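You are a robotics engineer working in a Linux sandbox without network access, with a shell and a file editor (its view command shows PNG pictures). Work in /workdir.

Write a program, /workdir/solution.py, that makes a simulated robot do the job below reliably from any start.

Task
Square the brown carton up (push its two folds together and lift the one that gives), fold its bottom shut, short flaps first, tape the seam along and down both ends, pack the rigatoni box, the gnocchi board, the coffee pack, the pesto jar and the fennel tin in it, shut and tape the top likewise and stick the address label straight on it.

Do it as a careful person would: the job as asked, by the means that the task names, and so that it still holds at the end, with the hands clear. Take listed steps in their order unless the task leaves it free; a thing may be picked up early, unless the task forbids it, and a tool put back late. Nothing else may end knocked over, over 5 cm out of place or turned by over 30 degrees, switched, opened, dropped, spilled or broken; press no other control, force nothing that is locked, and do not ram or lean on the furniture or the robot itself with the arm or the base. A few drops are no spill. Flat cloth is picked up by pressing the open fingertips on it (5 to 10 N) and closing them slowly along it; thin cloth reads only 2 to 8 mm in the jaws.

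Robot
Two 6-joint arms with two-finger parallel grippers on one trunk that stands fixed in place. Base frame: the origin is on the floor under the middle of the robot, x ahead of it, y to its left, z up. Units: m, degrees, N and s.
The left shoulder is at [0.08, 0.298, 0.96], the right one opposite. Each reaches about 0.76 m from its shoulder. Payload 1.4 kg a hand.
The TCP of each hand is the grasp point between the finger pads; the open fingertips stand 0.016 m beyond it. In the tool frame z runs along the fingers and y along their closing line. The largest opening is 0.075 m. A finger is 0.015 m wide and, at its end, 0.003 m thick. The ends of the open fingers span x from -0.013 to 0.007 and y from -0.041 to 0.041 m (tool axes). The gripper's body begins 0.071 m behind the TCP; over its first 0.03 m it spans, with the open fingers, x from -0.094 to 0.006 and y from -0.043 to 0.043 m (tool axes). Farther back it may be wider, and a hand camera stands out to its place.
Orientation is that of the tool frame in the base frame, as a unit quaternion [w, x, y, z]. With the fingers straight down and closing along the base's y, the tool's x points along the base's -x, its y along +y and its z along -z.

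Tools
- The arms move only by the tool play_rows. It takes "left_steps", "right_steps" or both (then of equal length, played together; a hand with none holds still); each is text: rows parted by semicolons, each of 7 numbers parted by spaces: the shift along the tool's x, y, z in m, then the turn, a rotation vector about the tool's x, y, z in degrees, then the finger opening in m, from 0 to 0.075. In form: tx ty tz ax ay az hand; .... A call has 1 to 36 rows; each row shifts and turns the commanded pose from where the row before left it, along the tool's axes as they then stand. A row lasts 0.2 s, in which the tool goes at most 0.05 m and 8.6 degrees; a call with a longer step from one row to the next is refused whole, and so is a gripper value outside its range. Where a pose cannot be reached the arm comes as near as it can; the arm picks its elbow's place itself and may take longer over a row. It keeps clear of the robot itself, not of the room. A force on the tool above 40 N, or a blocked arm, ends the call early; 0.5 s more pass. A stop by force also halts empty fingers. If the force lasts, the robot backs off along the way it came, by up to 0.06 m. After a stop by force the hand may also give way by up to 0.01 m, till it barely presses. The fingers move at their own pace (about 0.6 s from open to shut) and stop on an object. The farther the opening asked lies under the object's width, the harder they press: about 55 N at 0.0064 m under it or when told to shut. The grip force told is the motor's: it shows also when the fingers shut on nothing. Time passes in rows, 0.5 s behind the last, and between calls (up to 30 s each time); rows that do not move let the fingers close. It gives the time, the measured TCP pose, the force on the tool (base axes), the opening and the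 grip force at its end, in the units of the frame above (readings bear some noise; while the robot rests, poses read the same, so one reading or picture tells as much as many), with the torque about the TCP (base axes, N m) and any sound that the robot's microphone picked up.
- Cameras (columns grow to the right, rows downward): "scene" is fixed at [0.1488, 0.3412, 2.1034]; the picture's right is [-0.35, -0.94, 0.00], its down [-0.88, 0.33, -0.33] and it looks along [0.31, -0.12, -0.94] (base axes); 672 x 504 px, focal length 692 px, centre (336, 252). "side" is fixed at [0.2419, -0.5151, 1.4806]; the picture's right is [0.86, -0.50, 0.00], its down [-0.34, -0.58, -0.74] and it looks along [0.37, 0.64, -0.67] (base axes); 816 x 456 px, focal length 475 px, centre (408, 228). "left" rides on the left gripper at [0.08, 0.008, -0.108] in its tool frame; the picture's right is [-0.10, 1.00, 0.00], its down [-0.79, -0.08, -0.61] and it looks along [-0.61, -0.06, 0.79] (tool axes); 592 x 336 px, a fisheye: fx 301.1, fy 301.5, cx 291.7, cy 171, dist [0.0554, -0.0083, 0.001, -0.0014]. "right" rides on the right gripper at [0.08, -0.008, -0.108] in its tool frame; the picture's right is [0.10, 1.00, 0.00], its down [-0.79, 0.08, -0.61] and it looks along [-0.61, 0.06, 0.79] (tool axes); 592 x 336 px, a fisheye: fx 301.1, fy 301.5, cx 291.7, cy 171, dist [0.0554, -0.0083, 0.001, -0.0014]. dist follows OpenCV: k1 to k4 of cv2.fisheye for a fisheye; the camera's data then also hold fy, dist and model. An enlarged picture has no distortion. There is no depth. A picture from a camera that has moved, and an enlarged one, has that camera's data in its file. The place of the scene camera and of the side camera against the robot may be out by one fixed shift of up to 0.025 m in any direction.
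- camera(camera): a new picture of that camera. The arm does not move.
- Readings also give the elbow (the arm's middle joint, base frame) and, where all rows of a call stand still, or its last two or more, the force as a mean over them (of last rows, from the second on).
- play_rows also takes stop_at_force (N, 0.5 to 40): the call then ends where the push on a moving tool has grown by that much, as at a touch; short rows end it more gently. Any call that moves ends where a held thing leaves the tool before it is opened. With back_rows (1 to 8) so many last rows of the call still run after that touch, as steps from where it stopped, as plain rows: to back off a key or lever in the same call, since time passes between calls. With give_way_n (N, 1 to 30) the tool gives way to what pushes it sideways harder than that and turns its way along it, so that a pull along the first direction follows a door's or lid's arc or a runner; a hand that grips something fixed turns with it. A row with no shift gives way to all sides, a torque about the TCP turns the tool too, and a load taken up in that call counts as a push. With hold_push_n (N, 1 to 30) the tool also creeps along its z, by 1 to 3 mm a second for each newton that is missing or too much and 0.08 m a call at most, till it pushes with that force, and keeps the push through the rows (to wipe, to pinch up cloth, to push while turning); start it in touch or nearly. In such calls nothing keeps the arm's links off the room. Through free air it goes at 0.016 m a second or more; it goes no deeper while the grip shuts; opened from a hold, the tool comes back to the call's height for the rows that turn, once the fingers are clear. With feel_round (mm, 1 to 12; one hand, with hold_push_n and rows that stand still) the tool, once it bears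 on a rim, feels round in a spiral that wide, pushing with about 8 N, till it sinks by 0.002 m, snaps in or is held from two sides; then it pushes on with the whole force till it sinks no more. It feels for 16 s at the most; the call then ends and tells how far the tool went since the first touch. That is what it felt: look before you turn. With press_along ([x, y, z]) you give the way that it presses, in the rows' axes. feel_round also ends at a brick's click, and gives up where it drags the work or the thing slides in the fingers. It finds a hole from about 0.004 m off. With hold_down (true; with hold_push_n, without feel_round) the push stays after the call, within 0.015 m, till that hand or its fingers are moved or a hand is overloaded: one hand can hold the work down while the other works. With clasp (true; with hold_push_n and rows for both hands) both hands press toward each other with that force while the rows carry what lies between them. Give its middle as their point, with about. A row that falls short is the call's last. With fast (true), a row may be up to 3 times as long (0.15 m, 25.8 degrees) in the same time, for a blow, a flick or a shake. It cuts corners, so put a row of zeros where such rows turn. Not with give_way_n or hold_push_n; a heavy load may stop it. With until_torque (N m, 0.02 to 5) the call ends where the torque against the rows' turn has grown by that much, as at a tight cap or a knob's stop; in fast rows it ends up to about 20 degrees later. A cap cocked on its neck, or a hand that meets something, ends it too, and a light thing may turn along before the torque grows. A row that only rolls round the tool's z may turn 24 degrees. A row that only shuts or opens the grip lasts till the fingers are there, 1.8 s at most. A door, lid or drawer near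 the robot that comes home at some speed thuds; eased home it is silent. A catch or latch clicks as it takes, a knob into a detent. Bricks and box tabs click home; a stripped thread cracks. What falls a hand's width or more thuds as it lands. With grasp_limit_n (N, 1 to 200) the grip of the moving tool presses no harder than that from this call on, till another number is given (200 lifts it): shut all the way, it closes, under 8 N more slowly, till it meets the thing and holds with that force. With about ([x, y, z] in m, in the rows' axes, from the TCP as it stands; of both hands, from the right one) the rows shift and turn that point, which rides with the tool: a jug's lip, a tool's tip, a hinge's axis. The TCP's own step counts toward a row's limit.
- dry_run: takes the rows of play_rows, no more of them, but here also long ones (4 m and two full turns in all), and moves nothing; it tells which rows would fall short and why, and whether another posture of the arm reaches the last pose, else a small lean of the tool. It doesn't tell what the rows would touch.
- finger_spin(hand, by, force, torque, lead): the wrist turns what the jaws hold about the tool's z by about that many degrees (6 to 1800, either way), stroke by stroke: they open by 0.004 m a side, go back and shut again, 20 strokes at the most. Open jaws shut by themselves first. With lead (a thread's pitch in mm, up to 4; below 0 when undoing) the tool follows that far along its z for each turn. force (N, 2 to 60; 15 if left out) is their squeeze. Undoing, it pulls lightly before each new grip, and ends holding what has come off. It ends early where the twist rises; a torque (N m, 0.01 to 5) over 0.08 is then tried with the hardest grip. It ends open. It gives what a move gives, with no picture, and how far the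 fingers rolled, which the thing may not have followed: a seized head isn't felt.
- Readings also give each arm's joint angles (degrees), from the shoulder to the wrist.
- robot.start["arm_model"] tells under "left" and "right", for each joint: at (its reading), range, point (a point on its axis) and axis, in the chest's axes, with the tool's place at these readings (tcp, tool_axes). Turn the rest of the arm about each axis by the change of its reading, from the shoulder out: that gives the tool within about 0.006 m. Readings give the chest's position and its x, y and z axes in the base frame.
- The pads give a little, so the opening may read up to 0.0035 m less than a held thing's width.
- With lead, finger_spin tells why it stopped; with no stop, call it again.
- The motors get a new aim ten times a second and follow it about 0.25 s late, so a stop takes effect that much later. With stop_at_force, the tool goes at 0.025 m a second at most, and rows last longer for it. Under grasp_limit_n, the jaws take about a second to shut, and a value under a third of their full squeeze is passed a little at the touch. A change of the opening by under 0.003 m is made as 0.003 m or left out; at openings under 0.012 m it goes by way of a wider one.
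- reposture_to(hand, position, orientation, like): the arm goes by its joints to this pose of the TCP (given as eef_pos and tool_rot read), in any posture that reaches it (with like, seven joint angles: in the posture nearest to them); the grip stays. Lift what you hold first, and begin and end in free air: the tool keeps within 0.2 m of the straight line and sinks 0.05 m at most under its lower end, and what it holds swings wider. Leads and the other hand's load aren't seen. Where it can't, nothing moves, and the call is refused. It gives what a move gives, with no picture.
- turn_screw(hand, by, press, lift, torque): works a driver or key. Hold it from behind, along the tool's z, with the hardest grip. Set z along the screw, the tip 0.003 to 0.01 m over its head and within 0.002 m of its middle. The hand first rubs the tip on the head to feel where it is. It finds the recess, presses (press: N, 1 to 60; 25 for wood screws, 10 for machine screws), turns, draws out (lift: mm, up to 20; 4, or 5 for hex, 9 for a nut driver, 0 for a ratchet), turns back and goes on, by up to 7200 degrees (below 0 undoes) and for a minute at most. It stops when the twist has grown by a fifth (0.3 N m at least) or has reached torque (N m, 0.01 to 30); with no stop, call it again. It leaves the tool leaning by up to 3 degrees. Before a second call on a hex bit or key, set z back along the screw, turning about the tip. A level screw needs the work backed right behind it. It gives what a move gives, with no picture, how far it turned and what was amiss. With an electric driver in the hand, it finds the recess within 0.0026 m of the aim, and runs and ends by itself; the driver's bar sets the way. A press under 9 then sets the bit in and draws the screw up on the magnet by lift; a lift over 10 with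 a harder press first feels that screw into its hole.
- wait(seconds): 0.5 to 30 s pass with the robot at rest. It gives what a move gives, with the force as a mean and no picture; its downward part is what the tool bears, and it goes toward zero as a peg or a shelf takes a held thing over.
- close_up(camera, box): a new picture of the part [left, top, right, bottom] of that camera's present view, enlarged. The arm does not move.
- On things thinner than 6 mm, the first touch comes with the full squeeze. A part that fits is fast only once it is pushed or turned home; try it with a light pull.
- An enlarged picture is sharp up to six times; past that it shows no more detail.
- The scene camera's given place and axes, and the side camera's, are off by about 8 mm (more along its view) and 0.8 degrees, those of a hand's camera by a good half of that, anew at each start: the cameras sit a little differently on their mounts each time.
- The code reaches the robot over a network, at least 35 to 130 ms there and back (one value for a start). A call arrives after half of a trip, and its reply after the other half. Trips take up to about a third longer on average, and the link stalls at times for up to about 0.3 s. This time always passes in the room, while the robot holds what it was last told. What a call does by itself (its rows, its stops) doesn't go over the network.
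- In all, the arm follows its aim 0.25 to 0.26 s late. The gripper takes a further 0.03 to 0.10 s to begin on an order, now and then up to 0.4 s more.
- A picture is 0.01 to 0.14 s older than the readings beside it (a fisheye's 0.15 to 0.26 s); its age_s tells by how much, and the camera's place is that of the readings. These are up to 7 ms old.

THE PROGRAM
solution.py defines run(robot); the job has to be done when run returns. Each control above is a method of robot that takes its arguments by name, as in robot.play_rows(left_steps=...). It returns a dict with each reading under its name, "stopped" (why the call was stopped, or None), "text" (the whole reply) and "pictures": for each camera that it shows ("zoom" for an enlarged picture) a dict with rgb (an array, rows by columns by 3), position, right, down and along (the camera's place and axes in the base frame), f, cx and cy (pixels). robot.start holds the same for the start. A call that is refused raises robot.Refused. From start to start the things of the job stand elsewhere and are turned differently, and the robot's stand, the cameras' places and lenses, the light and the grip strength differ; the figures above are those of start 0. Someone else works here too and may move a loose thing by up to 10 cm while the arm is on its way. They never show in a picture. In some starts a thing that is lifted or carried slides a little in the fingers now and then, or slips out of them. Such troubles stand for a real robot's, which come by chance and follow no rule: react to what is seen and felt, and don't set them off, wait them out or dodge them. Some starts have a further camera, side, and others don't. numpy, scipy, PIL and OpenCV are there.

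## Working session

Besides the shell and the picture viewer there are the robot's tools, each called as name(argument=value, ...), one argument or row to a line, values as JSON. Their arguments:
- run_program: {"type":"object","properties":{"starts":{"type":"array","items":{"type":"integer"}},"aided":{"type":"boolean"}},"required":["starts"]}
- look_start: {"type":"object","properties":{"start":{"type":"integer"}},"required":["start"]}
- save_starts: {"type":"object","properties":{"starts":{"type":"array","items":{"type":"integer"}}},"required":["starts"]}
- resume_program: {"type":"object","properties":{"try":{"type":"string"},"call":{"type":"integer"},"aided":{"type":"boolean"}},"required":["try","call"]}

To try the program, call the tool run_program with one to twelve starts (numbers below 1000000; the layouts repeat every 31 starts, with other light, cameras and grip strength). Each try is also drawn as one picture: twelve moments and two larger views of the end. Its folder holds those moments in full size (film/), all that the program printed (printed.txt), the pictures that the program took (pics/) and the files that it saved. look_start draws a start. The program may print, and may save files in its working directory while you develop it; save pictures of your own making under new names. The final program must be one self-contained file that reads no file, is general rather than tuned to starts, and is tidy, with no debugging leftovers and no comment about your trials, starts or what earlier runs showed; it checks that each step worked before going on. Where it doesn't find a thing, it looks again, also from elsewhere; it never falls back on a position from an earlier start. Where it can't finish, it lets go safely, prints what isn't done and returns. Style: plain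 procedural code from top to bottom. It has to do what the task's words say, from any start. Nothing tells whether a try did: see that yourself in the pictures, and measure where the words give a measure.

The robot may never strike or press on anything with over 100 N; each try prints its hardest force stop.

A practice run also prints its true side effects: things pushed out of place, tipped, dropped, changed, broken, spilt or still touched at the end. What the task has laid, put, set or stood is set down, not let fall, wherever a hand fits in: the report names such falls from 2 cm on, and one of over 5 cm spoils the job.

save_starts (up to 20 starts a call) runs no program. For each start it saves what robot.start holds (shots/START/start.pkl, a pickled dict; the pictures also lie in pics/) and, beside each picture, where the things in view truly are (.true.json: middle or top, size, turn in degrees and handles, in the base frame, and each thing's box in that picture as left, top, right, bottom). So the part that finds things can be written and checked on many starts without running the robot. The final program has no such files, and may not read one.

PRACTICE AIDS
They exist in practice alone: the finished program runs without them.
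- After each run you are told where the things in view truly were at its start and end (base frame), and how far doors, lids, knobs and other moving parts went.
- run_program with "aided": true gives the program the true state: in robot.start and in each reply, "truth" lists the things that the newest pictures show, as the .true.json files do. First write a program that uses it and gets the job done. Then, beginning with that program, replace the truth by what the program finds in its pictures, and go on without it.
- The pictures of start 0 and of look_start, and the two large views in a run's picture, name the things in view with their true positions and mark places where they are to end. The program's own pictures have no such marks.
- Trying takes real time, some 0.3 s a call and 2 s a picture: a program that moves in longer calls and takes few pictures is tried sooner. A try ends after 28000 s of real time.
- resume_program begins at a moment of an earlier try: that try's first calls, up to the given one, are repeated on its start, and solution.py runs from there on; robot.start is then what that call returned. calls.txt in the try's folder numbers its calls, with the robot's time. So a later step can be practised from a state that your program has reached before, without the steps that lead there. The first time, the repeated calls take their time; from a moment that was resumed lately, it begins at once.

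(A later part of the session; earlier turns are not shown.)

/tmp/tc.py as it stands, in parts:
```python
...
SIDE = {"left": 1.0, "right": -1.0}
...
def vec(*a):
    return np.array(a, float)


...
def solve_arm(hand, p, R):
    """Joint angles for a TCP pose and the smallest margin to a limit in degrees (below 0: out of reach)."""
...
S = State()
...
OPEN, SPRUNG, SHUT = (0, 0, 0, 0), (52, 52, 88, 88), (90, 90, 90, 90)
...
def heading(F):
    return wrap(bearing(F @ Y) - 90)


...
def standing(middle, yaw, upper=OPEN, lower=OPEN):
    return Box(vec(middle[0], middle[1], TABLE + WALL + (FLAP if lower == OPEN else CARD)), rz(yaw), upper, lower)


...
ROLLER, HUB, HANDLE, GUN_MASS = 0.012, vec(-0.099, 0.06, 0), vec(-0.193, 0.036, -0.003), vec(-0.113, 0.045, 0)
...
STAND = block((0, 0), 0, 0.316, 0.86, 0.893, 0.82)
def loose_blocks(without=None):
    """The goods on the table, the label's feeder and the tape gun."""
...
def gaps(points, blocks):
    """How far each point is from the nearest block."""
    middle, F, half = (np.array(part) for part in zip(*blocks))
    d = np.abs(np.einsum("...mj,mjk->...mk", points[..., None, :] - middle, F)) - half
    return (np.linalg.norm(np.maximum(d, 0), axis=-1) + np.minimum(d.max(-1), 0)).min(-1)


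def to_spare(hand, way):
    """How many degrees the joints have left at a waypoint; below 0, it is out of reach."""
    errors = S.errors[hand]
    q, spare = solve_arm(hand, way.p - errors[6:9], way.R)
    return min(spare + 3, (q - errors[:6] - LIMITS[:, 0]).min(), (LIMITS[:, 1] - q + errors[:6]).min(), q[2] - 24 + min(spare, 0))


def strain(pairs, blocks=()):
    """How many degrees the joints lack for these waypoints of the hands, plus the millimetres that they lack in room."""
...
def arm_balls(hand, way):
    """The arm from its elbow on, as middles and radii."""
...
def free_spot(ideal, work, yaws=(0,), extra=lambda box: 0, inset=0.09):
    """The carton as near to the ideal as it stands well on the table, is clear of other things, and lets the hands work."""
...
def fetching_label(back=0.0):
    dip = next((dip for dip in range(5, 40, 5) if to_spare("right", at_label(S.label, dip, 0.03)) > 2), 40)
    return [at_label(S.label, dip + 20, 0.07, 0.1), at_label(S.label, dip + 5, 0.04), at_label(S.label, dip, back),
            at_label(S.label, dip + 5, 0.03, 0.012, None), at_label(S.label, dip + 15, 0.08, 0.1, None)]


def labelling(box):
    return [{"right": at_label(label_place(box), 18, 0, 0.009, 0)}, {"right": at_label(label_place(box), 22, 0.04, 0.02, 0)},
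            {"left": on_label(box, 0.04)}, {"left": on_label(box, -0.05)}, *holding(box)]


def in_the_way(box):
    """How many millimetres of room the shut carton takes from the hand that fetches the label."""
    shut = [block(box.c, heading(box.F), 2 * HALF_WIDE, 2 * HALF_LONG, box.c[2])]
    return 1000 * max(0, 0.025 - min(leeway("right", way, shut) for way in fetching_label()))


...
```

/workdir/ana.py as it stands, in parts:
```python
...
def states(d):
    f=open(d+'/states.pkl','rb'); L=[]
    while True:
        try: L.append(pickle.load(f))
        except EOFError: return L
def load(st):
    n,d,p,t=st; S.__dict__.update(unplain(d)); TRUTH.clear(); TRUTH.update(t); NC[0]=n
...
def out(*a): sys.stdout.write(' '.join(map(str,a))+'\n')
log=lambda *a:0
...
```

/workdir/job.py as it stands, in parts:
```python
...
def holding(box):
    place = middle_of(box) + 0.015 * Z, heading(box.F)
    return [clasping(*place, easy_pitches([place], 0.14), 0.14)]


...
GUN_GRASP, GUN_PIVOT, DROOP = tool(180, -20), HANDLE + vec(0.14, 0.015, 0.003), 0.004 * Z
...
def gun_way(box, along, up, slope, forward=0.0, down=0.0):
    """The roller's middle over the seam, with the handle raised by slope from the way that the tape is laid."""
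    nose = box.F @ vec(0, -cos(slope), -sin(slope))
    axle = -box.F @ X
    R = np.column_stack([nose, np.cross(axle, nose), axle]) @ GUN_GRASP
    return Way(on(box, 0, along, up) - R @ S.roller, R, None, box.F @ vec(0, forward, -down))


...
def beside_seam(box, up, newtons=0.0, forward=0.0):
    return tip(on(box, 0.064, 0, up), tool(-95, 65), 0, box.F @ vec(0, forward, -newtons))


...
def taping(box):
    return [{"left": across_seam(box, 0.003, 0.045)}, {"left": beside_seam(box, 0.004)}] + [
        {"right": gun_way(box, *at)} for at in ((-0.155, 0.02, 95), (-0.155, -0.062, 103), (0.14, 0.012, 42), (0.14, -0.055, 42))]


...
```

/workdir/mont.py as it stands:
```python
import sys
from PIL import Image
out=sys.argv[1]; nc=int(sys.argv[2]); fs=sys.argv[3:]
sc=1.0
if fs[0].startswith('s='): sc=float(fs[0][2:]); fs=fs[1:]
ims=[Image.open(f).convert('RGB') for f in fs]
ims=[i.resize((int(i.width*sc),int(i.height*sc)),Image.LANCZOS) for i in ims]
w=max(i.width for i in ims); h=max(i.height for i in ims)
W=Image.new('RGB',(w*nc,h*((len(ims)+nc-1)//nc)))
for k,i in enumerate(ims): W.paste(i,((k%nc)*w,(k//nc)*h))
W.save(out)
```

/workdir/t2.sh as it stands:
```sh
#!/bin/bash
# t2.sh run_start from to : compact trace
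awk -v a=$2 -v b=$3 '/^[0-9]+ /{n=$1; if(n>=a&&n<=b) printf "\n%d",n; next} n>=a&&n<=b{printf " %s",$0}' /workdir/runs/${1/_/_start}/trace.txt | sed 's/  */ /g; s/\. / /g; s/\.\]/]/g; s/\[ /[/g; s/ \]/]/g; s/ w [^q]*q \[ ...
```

```bash
cd /workdir; cat dry.py; cat kin.py | sed -n 1,100p; for s in 106 107 108 110 111 113 114 116 124 125; do echo $s $(grep -a '^marks\|stuck' runs/075_start$s/log.txt | tr '\n' ' '); done
```

```text
# kinematic dry run: dry.py exp.py [layouts]
import sys,os,pickle,json,glob,subprocess
import numpy as np
subprocess.run(['python3','build.py',sys.argv[1]]); src=open('solution.py').read()
def things(n):
    T={}
    for x in glob.glob('/workdir/shots/%d/pics/*.true.json'%n): T.update({t['name']:t for t in json.load(open(x))['things']})
    return T
exec(open('lay.py').read().split('def corners')[0].split('\n',1)[1].replace("'shots/","'/workdir/shots/"))
D="/tmp/dry%d"%os.getpid(); os.makedirs(D,exist_ok=True); os.chdir(D)
def vec(*a): return np.array(a,float)
for n in ([int(a) for a in sys.argv[2:]] or range(31)):
    G={}; exec(src,G); rz=G['rz']; Rot=G['Rot']; S=G['S']; T=things(n)
    for f in glob.glob('*'): os.remove(f)
    class Fake:
        Refused=KeyError
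        def __init__(s):
            s.start=pickle.load(open('/workdir/shots/%d/start.pkl'%n,'rb')); s.r={k:v for k,v in s.start.items() if k not in('pictures','truth')}; s.r.update(text='heard: rip',stopped=None)
        def play_rows(s,**a):
            for h in G['SIDE']:
                if h+'_steps' in a:
                    p,R=S.sent[h]; q=Rot.from_matrix(R).as_quat(); rows=a[h+'_steps'].split(';')
                    s.r[h+'_eef_pos']=list(p); s.r[h+'_tool_rot']=[q[3],*q[:3]]; s.r[h+'_grip_width']=float(rows[-1].split()[-1]) or 0.022
            s.r['time_s']=round(s.r['time_s']+0.2*len(rows)+0.6,1); return dict(s.r)
        def wait(s,seconds): s.r['time_s']+=seconds; return dict(s.r)
    c=T['brown carton']; yaw=c['yaw']+90
    flat=G['lying'](vec(*c['centre'])-0.085*rz(yaw)@G['Y'],yaw,2)
    lab=T['address label']; edge={0:.32,3:.315,5:.165,7:.21,9:.22,10:.27,14:.365,19:.18,24:.16,28:.215}.get(n,max(0.16,min(c['centre'][0]-0.17,lab['centre'][0]-0.42)))
    def study():
        G['play']({h:G['joint_path'](h,G['REST']) for h in G['SIDE']}); S.gauge=(np.eye(3),0,0)
        k=[len(G['study_postures'](h,flat)) for h in G['SIDE']] if os.environ.get('POST') else [10]
        if min(k)<10: G['log']('postures',k)
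        return flat
    def survey(b):
        S.gun_grasp=G['GUN_GRASP']; S.roller=-G['GUN_GRASP'].T@G['HANDLE']; S.edge=edge; S.goods={g:G['Find'](vec(*T[g]['centre'][:2],0.74+T[g]['size'][2]),T[g]['yaw'],2) for g in G['GOODS']}
        S.label=G['Find'](vec(*lab['centre']),lab['yaw']+90,2); S.gun=G['Find'](vec(edge+0.25,min(-0.36,max(-0.51,c['centre'][1]-0.41)),0.792),10,2)
        S.bounds=vec(max(0.55,S.edge+0.38),0.44); G['widen_bounds']()
    def locate(*guesses):
        box=guesses[0]; G['watch'](box); G['log']('at','%.0f,%.0f/%.0f'%(*G['middle_of'](box)[:2]*100,G['heading'](box.F))) if np.abs(box.c-getattr(S,'was',0)).max()>0.001 else 0; S.was=box.c; S.around=[G['carton_block'](box)]; return G['Fit'](1,box,G['shape_of'](box))
    def find_gun(close): G['look_at']('right',S.gun.p+vec(-0.07,-0.012,0),0.29,(-80,100),S.around); return S.gun
    G.update(study_carton=study,survey=survey,locate=locate,find_gun=find_gun,snap=lambda *a,**k:None,peek=lambda *a,**k:None,mark=lambda *a:None,feel=lambda *a,**k:0.012,effort=lambda h:S.cmd[h].push,snapshot=lambda:0)
    G['survey_goods']=lambda b:0
    if os.path.exists('/workdir/dry2.py'): exec(open('/workdir/dry2.py').read())
    G['run'](Fake())
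    L=open('log.txt').read().split('\n'); W={}
    for l in L:
        if l.startswith('EASED'):
            w=l.split(); k=w[1][0]+':'+w[3][:8]; v=(int(w[-2][:-3]),int(w[-1][:-2])); W[k]=tuple(np.maximum(W.get(k,(0,0)),v))
    if len(sys.argv)==3: print('\n'.join(L))
    else: print(n,' '.join(l[3:].replace('  ',' ') for l in L if l.startswith('at ')),'|',' '.join('%s %d/%d'%(k,*v) for k,v in W.items() if k[2:]!='watch' and v[0]+v[1]>11),' '.join(l[5:] for l in L if l.startswith('plan') or l.startswith('room') and int(l.split()[1])>int(l.split()[2])),*[l for l in L if not l.startswith(('l ','r ','handle','sunk','left','plan','END','EASED','at ','survey','gun','END','drop','edge','far wall','  short','  long',' c','cut','again','hover','w ','in ','label','stuck','spot','room','up','on ','over','back','still','marks'))])
from collections import namedtuple
from contextlib import suppress

import cv2
import numpy as np
from scipy.spatial.transform import Rotation as Rot

TABLE = 0.74
SIDE = {"left": 1.0, "right": -1.0}
LIMITS = np.array([[-148, 173], [-88, 118], [2, 175], [-88, 88], [2, 178], [-118, 118]], float)
DOWN = np.diag([-1.0, 1.0, -1.0])
WRIST_TO_TCP = np.array([0.044, 0.0, 0.1664])
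X, Y, Z = np.eye(3)


def vec(*a):
    return np.array(a, float)


def unit(v):
    v = np.asarray(v, float)
    return v / (np.linalg.norm(v) + 1e-12)


def rx(a):
    c, s = np.cos(np.radians(a)), np.sin(np.radians(a))
    return np.array([[1, 0, 0], [0, c, -s], [0, s, c]])


def ry(a):
    c, s = np.cos(np.radians(a)), np.sin(np.radians(a))
    return np.array([[c, 0, s], [0, 1, 0], [-s, 0, c]])


def rz(a):
    c, s = np.cos(np.radians(a)), np.sin(np.radians(a))
    return np.array([[c, -s, 0], [s, c, 0], [0, 0, 1]])


def turn(v):
    return Rot.from_rotvec(np.radians(v)).as_matrix()


def turn_of(R):
    return np.degrees(Rot.from_matrix(R).as_rotvec())


def wrap(a):
    return (a + 180.0) % 360.0 - 180.0


def sin(a):
    return np.sin(np.radians(a))


def cos(a):
    return np.cos(np.radians(a))


def ramp(a, xs, ys):
    return float(np.interp(a, xs, ys))


def bearing(v):
    return np.degrees(np.arctan2(v[1], v[0]))


def arm_points(hand, q):
    """Shoulder, elbow, wrist pitch joint, wrist middle, TCP and tool axes for six joint angles."""
    s = SIDE[hand]
    A = rz(-s * q[0])
    shoulder = vec(0.06, 0.3 * s, 0.96) + A @ vec(0.02, 0, 0)
    elbow = shoulder + A @ ry(q[1]) @ vec(0, 0, 0.264)
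    pitch = elbow + A @ ry(q[1] + q[2]) @ vec(-0.06, 0, 0.245)
    wrist = pitch + A @ ry(q[1] + q[2] + q[3]) @ vec(0, 0, 0.074)
    R = A @ ry(q[1] + q[2] + q[3] - 180) @ rx(s * (q[4] - 90)) @ DOWN @ rz(-s * q[5])
    return shoulder, elbow, pitch, wrist, wrist + R @ WRIST_TO_TCP, R


def solve_arm(hand, p, R):
    """Joint angles for a TCP pose and the smallest margin to a limit in degrees (below 0: out of reach)."""
    s = SIDE[hand]
    w = p - R @ WRIST_TO_TCP - vec(0.06, 0.3 * s, 0.96)
    az = np.degrees(np.arctan2(w[1], w[0]))
    M = rz(-az) @ R
    z = M[:, 2]
    yaw = np.degrees(np.arcsin(np.clip(z[1], -1, 1)))
    phi = wrap(np.degrees(np.arctan2(-z[0], -z[2])) + 45) - 45
    N = (ry(phi) @ rx(yaw) @ DOWN).T @ M
    roll = np.degrees(np.arctan2(N[1, 0], N[0, 0]))
    r = np.hypot(w[0], w[1]) - 0.02 + 0.074 * np.sin(np.radians(phi))
    h = w[2] + 0.074 * np.cos(np.radians(phi))
    a, b, d = 0.264, 0.25224, np.hypot(r, h)
    c = (d * d - a * a - b * b) / (2 * a * b)
    bend = np.arccos(np.clip(c, -1, 1))
    q2 = np.degrees(np.arctan2(r, h) - np.arctan2(b * np.sin(bend), a + b * np.cos(bend)))
    q3 = np.degrees(bend) + 13.76
    q = vec(-s * az, q2, q3, phi + 180 - q2 - q3, 90 + s * yaw, -s * roll)
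    margin = min((q - LIMITS[:, 0]).min(), (LIMITS[:, 1] - q).min(), (a + b - d) * 1000)
    return q, margin
106 marks [26 28 29] [28 26 25 25] [36 35 35 34] marks [26 26 27] [16 15 15 13] [44 42 43 42] stuck 1.95 [1. 5. 0.] -0.0
107 marks [ 8 9 10] [24 24 22 23] [44 42 42 42] marks [ 8 9 11] [13 14 12 11] [41 39 38 39] stuck 1.93 [-4. -0. 0.] 0.1
108 marks [33 34 34] [27 26 27 27] [25 25 24 24] marks [33 35 36] [14 13 13 13] [39 38 38 37] stuck 1.91 [1. 2. 0.] -0.6
110 marks [ 7 9 11] [19 16 17 16] [27 26 26 26] marks [ 7 9 11] [13 12 13 11] [37 36 35 34] stuck 1.93 [-10. 6. 0.] -0.4
111 marks [6 9 9] [19 20 18 17] [28 28 27 29] marks [ 8 9 11] [12 11 11 10] [39 38 40 38] stuck 1.88 [-2. 10. 0.] 0.4
113 marks [ 8 9 10] [26 26 26 23] [21 20 20 20] marks [6 7 8] [11 9 8 9] [29 30 29 28] stuck 1.93 [ 2. 10. 0.] -1.6
114 marks [ 7 8 11] [19 20 19 18] [26 27 25 26] marks [7 8 9] [15 13 12 12] [36 35 34 33] stuck 1.90 [ 1. -3. 0.] -0.2
116 marks [34 34 34] [23 23 23 22] [32 32 31 32] marks [33 33 33] [13 12 12 11] [39 38 38 37] stuck 1.93 [-1. -1. 0.] 0.7
124 marks [12 16 21] [20 21 18 18] [52 51 50 51] marks [6 7 8] [15 13 13 12] [43 41 40 39] stuck 1.94 [5. 7. 0.] -2.1
125 marks [ 7 9 10] [17 17 18 18] [24 23 23 23] marks [8 8 8] [14 12 12 12] [36 35 34 33] stuck 1.96 [2. 1. 0.] 0.1
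```

```bash
cd /workdir; export OMP_NUM_THREADS=1 OPENBLAS_NUM_THREADS=1; ls runs/075_start115 | grep png; python3 mont.py v/m.png 3 s=0.7 runs/075_start112/p523_down.png runs/075_start112/p526_STOP.png runs/075_start112/p532_STOP.png runs/075_start115/p567_pinch.png runs/075_start115/p599_pinch.png runs/075_start115/end_s.png; cat ana.py; cat build.py | head -120
```

```text
end_l.png
end_r.png
end_s.png
film.png
p080_hang.png
p170_half.png
p185_down.png
p221_hang.png
p233_hang.png
p509_half.png
p524_down.png
p567_pinch.png
p570_taken.png
p599_pinch.png
p602_taken.png
p631_pinch.png
p634_taken.png
p663_pinch.png
p666_taken.png
p695_pinch.png
p698_taken.png
import pickle,sys,glob,numpy as np
src=''.join(open(f).read() for f in ['kin.py','mot.py','see.py','plan.py','job.py','pack.py'])+open('dev.py').read()
exec(src)
def states(d):
    f=open(d+'/states.pkl','rb'); L=[]
    while True:
        try: L.append(pickle.load(f))
        except EOFError: return L
def load(st):
    n,d,p,t=st; S.__dict__.update(unplain(d)); TRUTH.clear(); TRUTH.update(t); NC[0]=n
import json
def picture(d,name,st=None):
    j=json.load(open(d+'/pics/'+name+'.json')); cam=name.split('_')[1]; cam='scene' if cam=='zoom' else cam
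    pic={k:(vec(*v) if isinstance(v,list) and k!='dist' else v) for k,v in j.items()}; pic['rgb']=np.array(Image.open(d+'/pics/'+name+'.png').convert('RGB'))
    S.last={}
    for h in SIDE:
        q=Rot.from_matrix(S.sent[h][1]).as_quat(); S.last.update({h+'_eef_pos':list(S.sent[h][0]),h+'_tool_rot':[q[3],*q[:3]],h+'_grip_width':S.cmd[h].grip})
    return developed(pic,cam)
def out(*a): sys.stdout.write(' '.join(map(str,a))+'\n')
log=lambda *a:0
def picmap(d):
    calls=[l.split() for l in open(d+'/calls.txt')]; n=[int(c[0]) for c in calls if c[-1] in('camera','close_up')]
    names=sorted(f.split('/')[-1][:-4] for f in glob.glob(d+'/pics/*.png') if not f.split('/')[-1].startswith('000'))
    names.sort(key=lambda s:int(s.split('_')[0])); return dict(zip(n,names))
import sys,base64,zlib,pickle,os,glob
# usage: build.py exp.py [run_start markname|call]...
parts=open('parts.txt').read().split()
s=''.join(open(f).read() for f in parts)+open('dev.py').read()
R={}
for run,at in zip(sys.argv[2::2],sys.argv[3::2]):
    d=glob.glob('runs/%03d_*'%int(run.split('_')[0]))
    d=[x for x in d if '_' not in run or x.endswith('start'+run.split('_')[1])][0]
    if at.isdigit():
        f=open(d+'/states.pkl','rb'); st=None
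        while True:
            try: x=pickle.load(f)
            except EOFError: break
            if x[0]<=int(at): st=x
        b=pickle.dumps(st)
    else: b=open(d+'/mark_%s.pkl'%at,'rb').read()
    n=pickle.loads(b)[0]; t=[float(l.split()[1]) for l in open(d+'/calls.txt') if l.split() and l.split()[0]==str(n)]
    R[t[0] if t else 0]=base64.b64encode(zlib.compress(b)).decode(); print('resume',d,'at call',n,t)
s+='RESUME=%r\n'%R
s+=open('x.py').read()+open(sys.argv[1]).read()
compile(s,'solution.py','exec'); open('solution.py','w').write(s)
```

View /workdir/v/m.png

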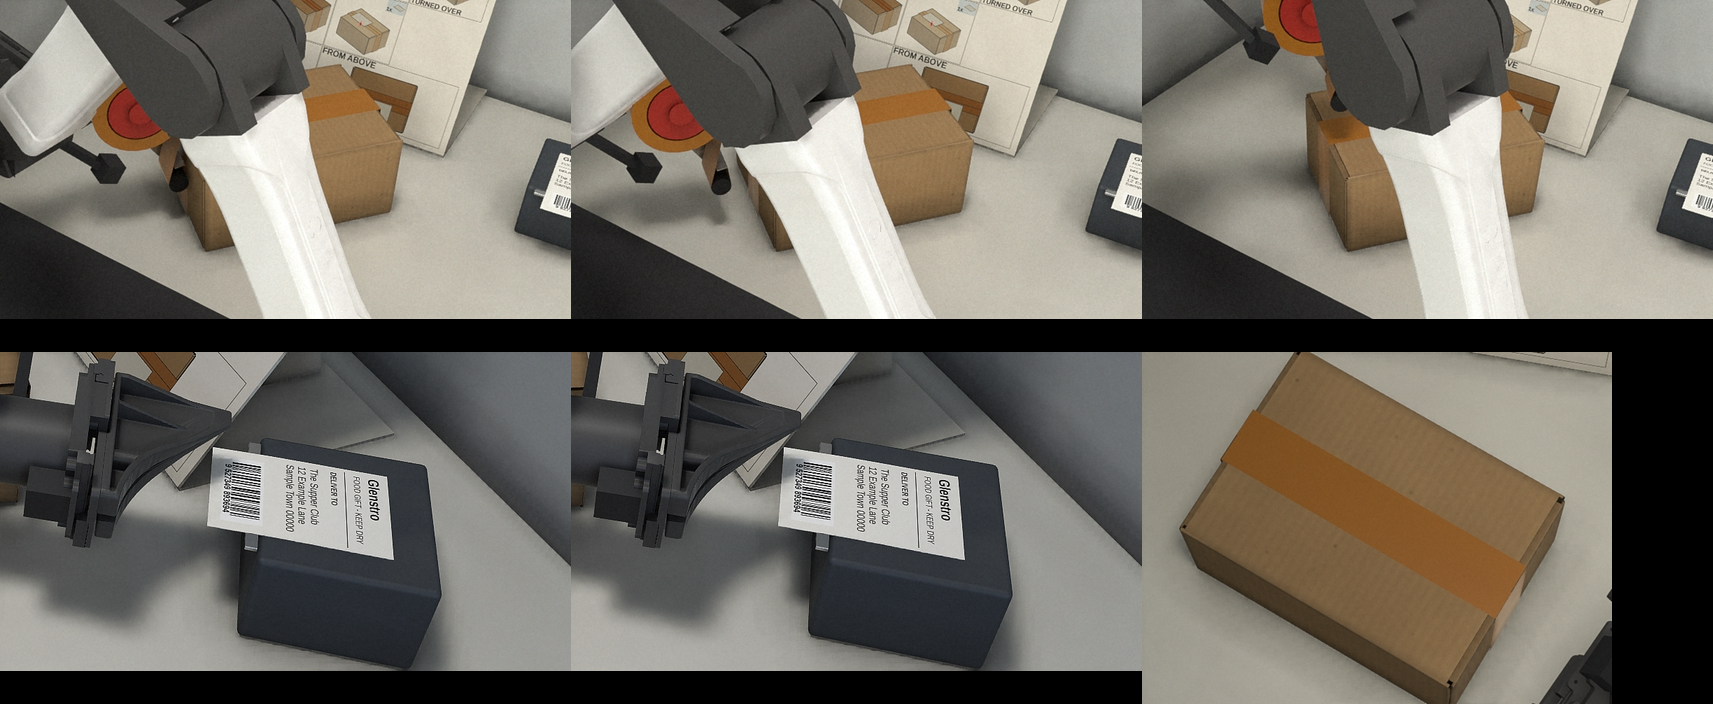

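```bash
cd /workdir; export OMP_NUM_THREADS=1 OPENBLAS_NUM_THREADS=1; ./t2.sh 075_115 562 571 250; cat > a1.py <<'E'
exec(open('ana.py').read())
st=pickle.load(open('runs/075_start115/mark_label.pkl','rb')); load(st)
out(S.edge,S.bounds,S.label, S.gun)
np.set_printoptions(precision=3,suppress=True,linewidth=150)
for w in fetching_label():
    pts,r=arm_balls('right',w); out(solve_arm('right',w.p,w.R)[0].round(0)); 
pts,r=arm_balls('right',fetching_label()[2]); out(np.c_[pts,r][16:])
for yaw in (-25,-15,-5):
  out('yaw',yaw)
  for x in np.arange(0.36,0.56,0.02):
    out('%.2f'%x,' '.join('%3.0f/%3.0f'%(in_the_way(b),strain(labelling(b),loose_blocks())) for y in np.arange(0.0,0.2,0.02) for b in [standing((x,y),yaw,SHUT,SHUT)]))
out(TRUTH.get('brown carton'))
E
python3 a1.py
```

```text
563 r [.626 -.128 .915] e [-1 1 2] ff [0 0 0] F [-6 -4 0]
564 r [.651 -.145 .815] e [4 5 24] ff [0 0 0] F [-7 -3 10]
566 r [.684 -.167 .815] e [4 12 38] ff [0 0 0] F [-6 2 12]  ['the right wrist leant on something, up to 6 N']
567 r [.684 -.167 .815] e [4 11 38] ff [0 0 0] F [-6 1 12]  ['the right wrist leant on something, up to 6 N']
569 r [.618 -.123 .915] e [-1 -1 0] ff [0 0 0] F [0 0 -2]
0.22000000000000014 [0.7   0.451] Find(p=array([ 0.72 , -0.193,  0.815]), yaw=np.float64(-34.0), score=1.7787833213806152) Find(p=array([ 0.459, -0.401,  0.792]), yaw=np.float64(10.0), score=1.3220455646514893)
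[ 30.  40.  91.   5. 144. 130.]
[ 28.  64.  94. -48. 150. 108.]
[ 24.  71.  86. -58. 148.  98.]
[ 27.  62.  94. -46. 149. 107.]
[ 31.  40.  96.  -5. 149. 127.]
[[ 0.544 -0.123  0.827  0.032]
 [ 0.51  -0.1    0.831  0.035]
 [ 0.627 -0.03   0.826  0.022]
 [ 0.519 -0.096  0.895  0.03 ]
 [ 0.443 -0.13   0.843  0.042]
 [ 0.409 -0.145  0.894  0.042]
 [ 0.375 -0.16   0.945  0.042]
 [ 0.34  -0.175  0.995  0.042]
 [ 0.306 -0.19   1.046  0.042]]
yaw -25
0.36  45/ 66  40/ 66  33/ 66  24/ 66  10/ 66   0/ 66   0/ 66   0/ 66   0/ 66   0/ 66
0.38  49/  3  48/  3  46/  3  35/  3  18/  3   0/  3   0/  3   0/  3   0/  3   0/  3
0.40  60/  0  52/  0  47/  0  35/  0  18/  0   0/  0   0/  0   0/  0   0/  0   0/  0
0.42  78/  0  63/  0  44/  0  35/  0  26/  0  15/  0   0/  0   0/  0   0/  0   0/  0
0.44  72/  0  68/  0  61/  0  53/  0  43/  0  26/  0   7/  0   0/  0   0/  0   0/  0
0.46  68/  0  68/  0  68/  0  63/  0  45/  0  27/  0   7/  0   0/  0   0/  0   0/  0
0.48  77/  0  69/  0  68/  0  55/  0  37/  0  19/  0   1/  0   0/  0   0/  0   0/  0
0.50  83/  0  77/  0  65/  0  47/  0  28/  0  10/  0   0/  0   0/  0   0/  0   0/  0
0.52  83/  0  68/  0  56/  0  38/  0  28/  0  20/  0  11/  0   3/  0   0/  0   0/  0
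0.54  78/  0  66/  0  63/  0  55/  0  46/  0  38/  0  29/  0  21/  0  12/  0   0/  0
0.56  79/  0  65/  0  65/  0  65/  0  65/  0  56/  0  48/  0  39/  0  24/  0   5/  0
yaw -15
0.36  49/  0  48/  0  45/  0  30/  0  12/  0   0/  0   0/  0   0/  0   0/  0   0/  0
0.38  59/  0  52/  0  43/  0  28/  0  10/  0   0/  0   0/  0   0/  0   0/  0   0/  0
0.40  74/  0  55/  0  40/  0  35/  0  28/  0  13/  0   0/  0   0/  0   0/  0   0/  0
0.42  69/  0  65/  0  59/  0  54/  0  40/  0  20/  0   1/  0   0/  0   0/  0   0/  0
0.44  68/  0  68/  0  68/  0  57/  0  38/  0  19/  0   0/  0   0/  0   0/  0   0/  0
0.46  72/  0  68/  0  68/  0  52/  0  33/  0  14/  0   0/  0   0/  0   0/  0   0/  0
0.48  83/  0  73/  0  66/  0  47/  0  28/  0   8/  0   0/  0   0/  0   0/  0   0/  0
0.50  83/  0  68/  0  61/  0  42/  0  22/  0  14/  0   9/  0   3/  0   0/  0   0/  0
0.52  82/  0  68/  0  56/  0  43/  0  38/  0  33/  0  28/  0  23/  0  11/  0   0/  0
0.54  78/  0  68/  0  65/  0  63/  0  58/  0  52/  0  47/  0  38/  0  19/  0   0/  0
0.56  73/  0  65/  0  65/  0  65/  0  65/  0  65/  0  54/  0  35/  0  15/  0   0/  0
yaw -5
0.36  60/  0  48/  0  37/  0  19/  0   8/  0   0/  0   0/  0   0/  0   0/  0   0/  0
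0.38  65/  0  48/  0  38/  0  35/  0  22/  0   5/  0   0/  0   0/  0   0/  0   0/  0
0.40  63/  0  60/  0  58/  0  49/  0  30/  0  10/  0   0/  0   0/  0   0/  0   0/  0
0.42  68/  0  68/  0  68/  0  48/  0  28/  0   8/  0   0/  0   0/  0   0/  0   0/  0
0.44  68/  0  68/  0  66/  0  47/  0  27/  0   7/  0   0/  0   0/  0   0/  0   0/  0
0.46  83/  0  68/  0  65/  0  45/  0  25/  0   5/  0   0/  0   0/  0   0/  0   0/  0
0.48  83/  0  68/  0  63/  0  43/  0  23/  0   9/  0   8/  0   3/  0   0/  0   0/  0
0.50  83/  0  68/  0  61/  0  41/  0  31/  0  29/  0  28/  0  19/  0   3/  0   0/  0
0.52  81/  0  68/  0  59/  0  53/  0  51/  0  49/  0  48/  0  28/  0   8/  0   0/  0
0.54  79/  0  68/  0  65/  0  65/  0  65/  0  65/  0  46/  0  26/  0   6/  0   0/ 15
0.56  77/ 21  68/  0  65/  0  65/  0  65/  0  64/  1  44/ 19  24/ 36   4/ 47   0/ 59
None
```

```bash
cd /workdir; export OMP_NUM_THREADS=1 OPENBLAS_NUM_THREADS=1; grep -a '^L4[67]' runs/075_start112/log.txt; grep -al 'other arm' runs/07[1-5]_*/log.txt | tr '\n' ' '; grep -ah 'other arm' runs/07[1-5]_*/log.txt | cut -c1-60 | head; cat > a1.py <<'E'
exec(open('ana.py').read())
np.set_printoptions(precision=3,suppress=True,linewidth=150)
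L=states('runs/075_start112')
def balls(h,w):
    p,r=arm_balls(h,w); up=np.linspace(p[-1],vec(0.07,0.3*SIDE[h],0.96),7)[1:]
    return np.vstack([p,up]),np.r_[r,[0.04]*6]
def clear(l,r):
    a,ra=balls('left',l); b,rb=balls('right',r)
    d=np.linalg.norm(a[:,None]-b[None],axis=2)-ra[:,None]-rb[None]
    i,j=np.unravel_index(d.argmin(),d.shape); return '%4.0f (%d,%d)'%(d.min()*1000,i,j)
for st in L:
    if 515<=st[0]<=533:
        load(st); out(st[0],clear(S.cmd['left'],S.cmd['right']),solve_arm('left',*S.cmd['left'][:2])[0].round(0),solve_arm('right',*S.cmd['right'][:2])[0].round(0), S.roller)
import glob
for d in sorted(glob.glob('runs/075_*')):
    L=states(d); cuts=[int(l.split()[1]) for l in open(d+'/log.txt',errors='ignore') if l.startswith('!!') and 'heard: snap' in l]
    o=[]
    for st in L:
        if st[0]-1 in cuts or st[0] in cuts:
            load(st); o.append('%d:%s'%(st[0],clear(S.cmd['left'],S.cmd['right'])))
    out(d[-3:],*o)
E
python3 a1.py
```

```text
L467 42,-6/-2 s0.88 [54. 53.]
L478 46,-0/51 s0.88 [54. 54.]
runs/075_start112/log.txt !! 526 right hand out of reach, approached as far as the arm
!! 532 right hand out of reach, approached as far as the arm
515   95 (27,7) [ -10.   56.   46.  107.   29. -123.] [ 81.  16. 111. -19. 134. -37.] [0.189 0.034 0.071]
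516   44 (26,5) [ 12.  45.  81.  38.  26. -73.] [ 81.  16. 111. -19. 134. -37.] [0.189 0.034 0.071]
517   43 (26,5) [ 12.  46.  82.  37.  26. -73.] [ 81.  16. 111. -19. 134. -37.] [0.189 0.034 0.071]
518   41 (26,5) [ 12.  46.  82.  37.  26. -73.] [ 81.  16. 110. -17. 134. -37.] [0.189 0.034 0.071]
519   30 (27,5) [ 12.  46.  82.  37.  26. -73.] [ 84.  22. 109. -21. 137. -35.] [0.189 0.034 0.071]
520   35 (27,7) [ 12.  46.  82.  37.  26. -73.] [ 83.  21. 110. -22. 136. -35.] [0.189 0.034 0.071]
521   39 (27,7) [ 12.  46.  82.  37.  26. -73.] [ 83.  21. 112. -25. 136. -36.] [0.189 0.034 0.071]
522   43 (27,7) [ 12.  46.  82.  37.  26. -73.] [ 83.  23. 114. -28. 136. -36.] [0.189 0.034 0.071]
523   44 (28,7) [ 12.  46.  82.  37.  26. -73.] [ 83.  25. 115. -31. 136. -36.] [0.189 0.034 0.071]
525   59 (27,7) [ 12.  46.  82.  37.  26. -73.] [ 78.  17. 117. -25. 128. -27.] [0.189 0.034 0.071]
529   20 (28,7) [ 12.  46.  82.  37.  27. -73.] [ 87.  27. 108. -24. 140. -33.] [0.189 0.034 0.071]
530   30 (28,7) [  4.  45.  53.  84.  26. -91.] [ 87.  27. 108. -24. 140. -33.] [0.189 0.034 0.071]
531   40 (27,5) [  4.  45.  53.  84.  26. -91.] [ 87.  21.  97.  -7. 140. -33.] [0.189 0.034 0.071]
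106 226: 113 (22,9) 227:  80 (23,1) 575: 120 (22,11) 576:  77 (23,9)
107 204: 106 (22,11) 205:  65 (23,1) 572: 115 (23,13) 573:  69 (23,9)
108 213: 120 (22,11) 214:  84 (23,1) 530: 113 (22,11) 531:  66 (23,9)
110 202: 115 (22,11) 203:  81 (23,1) 555: 116 (22,11) 556:  72 (23,9)
111 221: 118 (22,11) 222:  84 (23,1) 683: 119 (22,11) 684:  74 (23,9)
112 210: 120 (22,9) 211:  87 (23,1) 525:  59 (27,7)
113 204: 130 (22,9) 205:  97 (23,1) 517: 124 (27,7) 519: 123 (22,11) 520:  76 (23,9)
114 195: 122 (22,11) 196:  87 (23,1) 523: 109 (22,11) 524:  62 (23,1)
115 187: 121 (22,11) 188:  87 (23,1) 526: 121 (22,11) 527:  76 (23,9)
116 222: 128 (21,9) 223: 100 (23,1) 536: 128 (23,13) 538: 121 (22,11) 539:  79 (23,1)
124 208: 124 (22,11) 209:  91 (23,1) 553: 125 (22,11) 554:  82 (23,9)
125 244: 119 (21,9) 245:  91 (23,1) 574: 122 (26,7) 576: 114 (22,11) 577:  71 (23,1)
```

```bash
cd /workdir; export OMP_NUM_THREADS=1 OPENBLAS_NUM_THREADS=1; grep -a '^L[0-9]' runs/075_start112/log.txt | cut -c1-22 | paste -sd'|'; cat > a1.py <<'E'
exec(open('ana.py').read())
np.set_printoptions(precision=3,suppress=True,linewidth=150)
st=pickle.load(open('runs/075_start112/mark_s7.pkl','rb')); load(st)
out(S.edge,S.bounds,S.label,S.gun,S.goods,S.roller,S.errors['left'][:9],S.errors['right'][:9])
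box=S.box
b=free_spot(standing((0.42, -0.12), 50, box.upper, box.lower), lambda at: taping(at) + holding(at), (0, 4)); out(b.c,heading(b.F))
for xy in ((0.42,-0.12),(0.43,-0.11),(0.42,-0.08),(0.44,-0.04),(0.46,0)):
    at=standing(xy,50,box.upper,box.lower)
    out(xy,[round(strain([w],loose_blocks()),1) for w in taping(at)+holding(at)],[round(strain([w]),1) for w in taping(at)+holding(at)])
E
python3 a1.py
```

```text
L63 36,-13/2 s0.99 a2|L77 37,-13/2 s0.96 a19|L89 36,-12/1 s0.97|L100 49,-7/1 s0.98|L112 41,-4/2 s0.95|L152 42,-4/0 s0.88 [54|L163 42,-12/50 s0.88 [|L224 42,-12/50 s0.94|L235 45,-8/-0 s0.92|L252 43,-7/-0 s0.95|L264 40,-17/-0 s0.93|L404 40,-17/-0 s0.93|L415 42,-6/0 s0.93|L419 42,-6/-0 s0.89 [-|L427 42,-6/0 s0.87 [-5|L467 42,-6/-2 s0.88 [5|L478 46,-0/51 s0.88 [5|L555 47,-1/50 s0.90 of|L566 43,-11/52 s0.90
0.14500000000000007 [0.539 0.441] Find(p=array([ 0.576, -0.349,  0.815]), yaw=np.float64(3.9999999999999956), score=1.610551357269287) Find(p=array([ 0.373, -0.496,  0.792]), yaw=np.float64(9.0), score=1.1479051113128662) {} [0.186 0.035 0.073] [-0.503  0.591 -0.115  0.577 -3.039  1.886  0.002  0.003 -0.002] [ 0.137  0.245 -0.313  1.676  1.116 -3.773 -0.001 -0.003 -0.002]
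[ 0.46  -0.01   0.854] 50.0
(0.42, -0.12) [np.float64(0.0), np.float64(0.0), np.float64(0.0), np.float64(0.0), np.float64(0.0), np.float64(18.2), np.float64(5.6)] [np.float64(0.0), np.float64(0.0), np.float64(0.0), np.float64(0.0), np.float64(0.0), np.float64(18.2), np.float64(5.6)]
(0.43, -0.11) [np.float64(0.0), np.float64(0.0), np.float64(0.0), np.float64(0.0), np.float64(0.0), np.float64(17.3), np.float64(0.0)] [np.float64(0.0), np.float64(0.0), np.float64(0.0), np.float64(0.0), np.float64(0.0), np.float64(17.3), np.float64(0.0)]
(0.42, -0.08) [np.float64(0.0), np.float64(0.0), np.float64(0.0), np.float64(0.0), np.float64(0.0), np.float64(18.2), np.float64(5.6)] [np.float64(0.0), np.float64(0.0), np.float64(0.0), np.float64(0.0), np.float64(0.0), np.float64(18.2), np.float64(5.6)]
(0.44, -0.04) [np.float64(0.0), np.float64(0.0), np.float64(0.0), np.float64(0.0), np.float64(0.0), np.float64(8.3), np.float64(5.7)] [np.float64(0.0), np.float64(0.0), np.float64(0.0), np.float64(0.0), np.float64(0.0), np.float64(8.3), np.float64(0.0)]
(0.46, 0) [np.float64(0.0), np.float64(0.0), np.float64(0.0), np.float64(0.0), np.float64(0.0), np.float64(0.0), np.float64(0.0)] [np.float64(0.0), np.float64(0.0), np.float64(0.0), np.float64(0.0), np.float64(0.0), np.float64(0.0), np.float64(0.0)]
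```

```bash
cd /workdir; export OMP_NUM_THREADS=1 OPENBLAS_NUM_THREADS=1; cat > a1.py <<'E'
exec(open('ana.py').read())
np.set_printoptions(precision=3,suppress=True,linewidth=150)
import glob
def balls(h,w):
    p,r=arm_balls(h,w); up=np.linspace(p[-1],vec(0.07,0.3*SIDE[h],0.96),7)[1:]
    return np.vstack([p,up]),np.r_[r,[0.04]*6]
def clear(l,r):
    a,ra=balls('left',l); b,rb=balls('right',r)
    d=np.linalg.norm(a[:,None]-b[None],axis=2)-ra[:,None]-rb[None]
    return d.min()*1000
st=pickle.load(open('runs/075_start112/mark_s7.pkl','rb')); load(st); box=S.box
for roller in (S.roller,-GUN_GRASP.T@HANDLE):
  S.roller=roller; out(roller)
  for xy in ((0.42,-0.12),(0.44,-0.12),(0.46,-0.12),(0.42,-0.08),(0.44,-0.08),(0.44,-0.04),(0.46,-0.04),(0.46,0)):
    at=standing(xy,50,box.upper,box.lower); w=gun_way(at,0.14,-0.055,42); p,r=arm_balls('right',w); g=gaps(p,[STAND])-r
    out(xy,to_spare('right',w).round(),g.argmin(),g.min().round(3),p[g.argmin()],[int(clear(beside_seam(at,0.004),gun_way(at,*a))) for a in ((0.14,0.012,42),(0.172,-0.045,42),(0.182,0.05,50))],[round(float(strain([w],loose_blocks())),1) for w in taping(at)+holding(at)])
for d in sorted(glob.glob('runs/07[45]_*')):
    L=open(d+'/log.txt',errors='ignore').read().split('\n')
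    out(d[-3:],[next(x for x in L[:i][::-1] if x.startswith('L')).split()[1] for i,l in enumerate(L) if l.startswith('<turn')],[next(x for x in L[:i][::-1] if x.startswith('L')).split()[1] for i,l in enumerate(L) if l.startswith('<label')][:1])
E
python3 a1.py
```

```text
[0.186 0.035 0.073]
(0.42, -0.12) 31.0 18 0.018 [ 0.152 -0.071  0.933] [103, 118, 93] [0.0, 0.0, 0.0, 0.0, 0.0, 18.2, 5.6]
(0.44, -0.12) 31.0 18 0.021 [ 0.172 -0.071  0.933] [98, 114, 89] [0.0, 0.0, 0.0, 0.0, 0.0, 8.3, 5.3]
(0.46, -0.12) 32.0 18 0.031 [ 0.192 -0.071  0.933] [94, 107, 85] [0.0, 0.0, 0.0, 0.0, 0.0, 0.0, 33.7]
(0.42, -0.08) 37.0 18 0.018 [ 0.152 -0.031  0.933] [89, 87, 74] [0.0, 0.0, 0.0, 0.0, 0.0, 18.2, 5.6]
(0.44, -0.08) 41.0 18 0.021 [ 0.172 -0.031  0.933] [84, 82, 70] [0.0, 0.0, 0.0, 0.0, 0.0, 8.3, 6.9]
(0.44, -0.04) 40.0 18 0.021 [0.172 0.009 0.933] [55, 51, 42] [0.0, 0.0, 0.0, 0.0, 0.0, 8.3, 5.7]
(0.46, -0.04) 43.0 18 0.031 [0.192 0.009 0.933] [50, 47, 39] [0.0, 0.0, 0.0, 0.0, 0.0, 0.0, 19.4]
(0.46, 0) 42.0 18 0.031 [0.192 0.049 0.933] [20, 17, 11] [0.0, 0.0, 0.0, 0.0, 0.0, 0.0, 0.0]
[0.182 0.036 0.063]
(0.42, -0.12) 32.0 18 0.015 [ 0.162 -0.068  0.93 ] [95, 114, 87] [0.0, 0.0, 0.0, 0.0, 0.0, 32.0, 5.6]
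(0.44, -0.12) 32.0 18 0.022 [ 0.182 -0.068  0.93 ] [91, 111, 83] [0.0, 0.0, 0.0, 0.0, 0.0, 6.2, 5.3]
(0.46, -0.12) 32.0 18 0.035 [ 0.202 -0.068  0.93 ] [86, 104, 79] [0.0, 0.0, 0.0, 0.0, 0.0, 0.0, 33.7]
(0.42, -0.08) 39.0 18 0.015 [ 0.162 -0.028  0.93 ] [85, 84, 70] [0.0, 0.0, 0.0, 0.0, 0.0, 32.0, 5.6]
(0.44, -0.08) 41.0 18 0.022 [ 0.182 -0.028  0.93 ] [81, 80, 66] [0.0, 0.0, 0.0, 0.0, 0.0, 6.2, 6.9]
(0.44, -0.04) 42.0 18 0.022 [0.182 0.012 0.93 ] [51, 49, 39] [0.0, 0.0, 0.0, 0.0, 0.0, 6.2, 5.7]
(0.46, -0.04) 44.0 18 0.035 [0.202 0.012 0.93 ] [47, 46, 37] [0.0, 0.0, 0.0, 0.0, 0.0, 0.0, 19.4]
(0.46, 0) 44.0 18 0.035 [0.202 0.052 0.93 ] [17, 15, 8] [0.0, 0.0, 0.0, 0.0, 0.0, 0.0, 0.0]
101 ['42,-11/50', '45,-11/47'] ['46,-4/-13']
102 ['42,-12/51', '46,-11/49'] ['46,-4/-13']
103 ['42,-11/51', '45,-9/50'] ['45,7/-15']
104 ['42,-12/50', '45,-12/49'] ['37,-0/-14']
105 ['42,-12/52', '46,-12/48'] ['46,1/-12']
t93 ['42,-12/52'] []
t94 [] []
t95 ['42,-12/51', '45,-10/49'] ['46,-4/-13']
t96 ['42,-12/51', '43,-13/51', '45,-11/49', '45,-11/48'] ['42,12/-15']
t97 ['42,-12/50', '46,-12/48'] ['45,-2/-15']
t98 ['42,-12/51', '45,-12/49'] ['46,-4/-13']
t99 ['42,-11/51', '46,-11/49'] ['45,-3/-14']
106 ['42,-11/50', '42,-11/50', '45,-12/50'] ['45,-3/-14']
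107 ['46,-8/51', '46,-9/49'] ['46,-4/-14']
108 ['42,-12/50', '42,-12/50', '46,-12/48'] ['46,-1/-13']
110 ['42,-12/51', '45,-12/49'] ['46,-4/-13']
111 ['42,-11/51', '45,-10/50', '45,-10/50'] ['45,-4/-15']
112 ['42,-12/50', '46,-0/51', '43,-11/52'] []
113 ['42,-12/51', '46,-10/49'] ['45,-4/-14']
114 ['42,-12/51', '46,-11/48'] ['46,-3/-10']
115 ['42,-12/51', '45,-12/49'] ['50,8/-16']
116 ['42,-12/49', '46,-12/49'] ['46,-4/-11']
124 ['42,-11/51', '45,-12/49'] ['42,-0/-15']
125 ['43,-12/50', '46,-12/49'] ['45,-4/-13']
```

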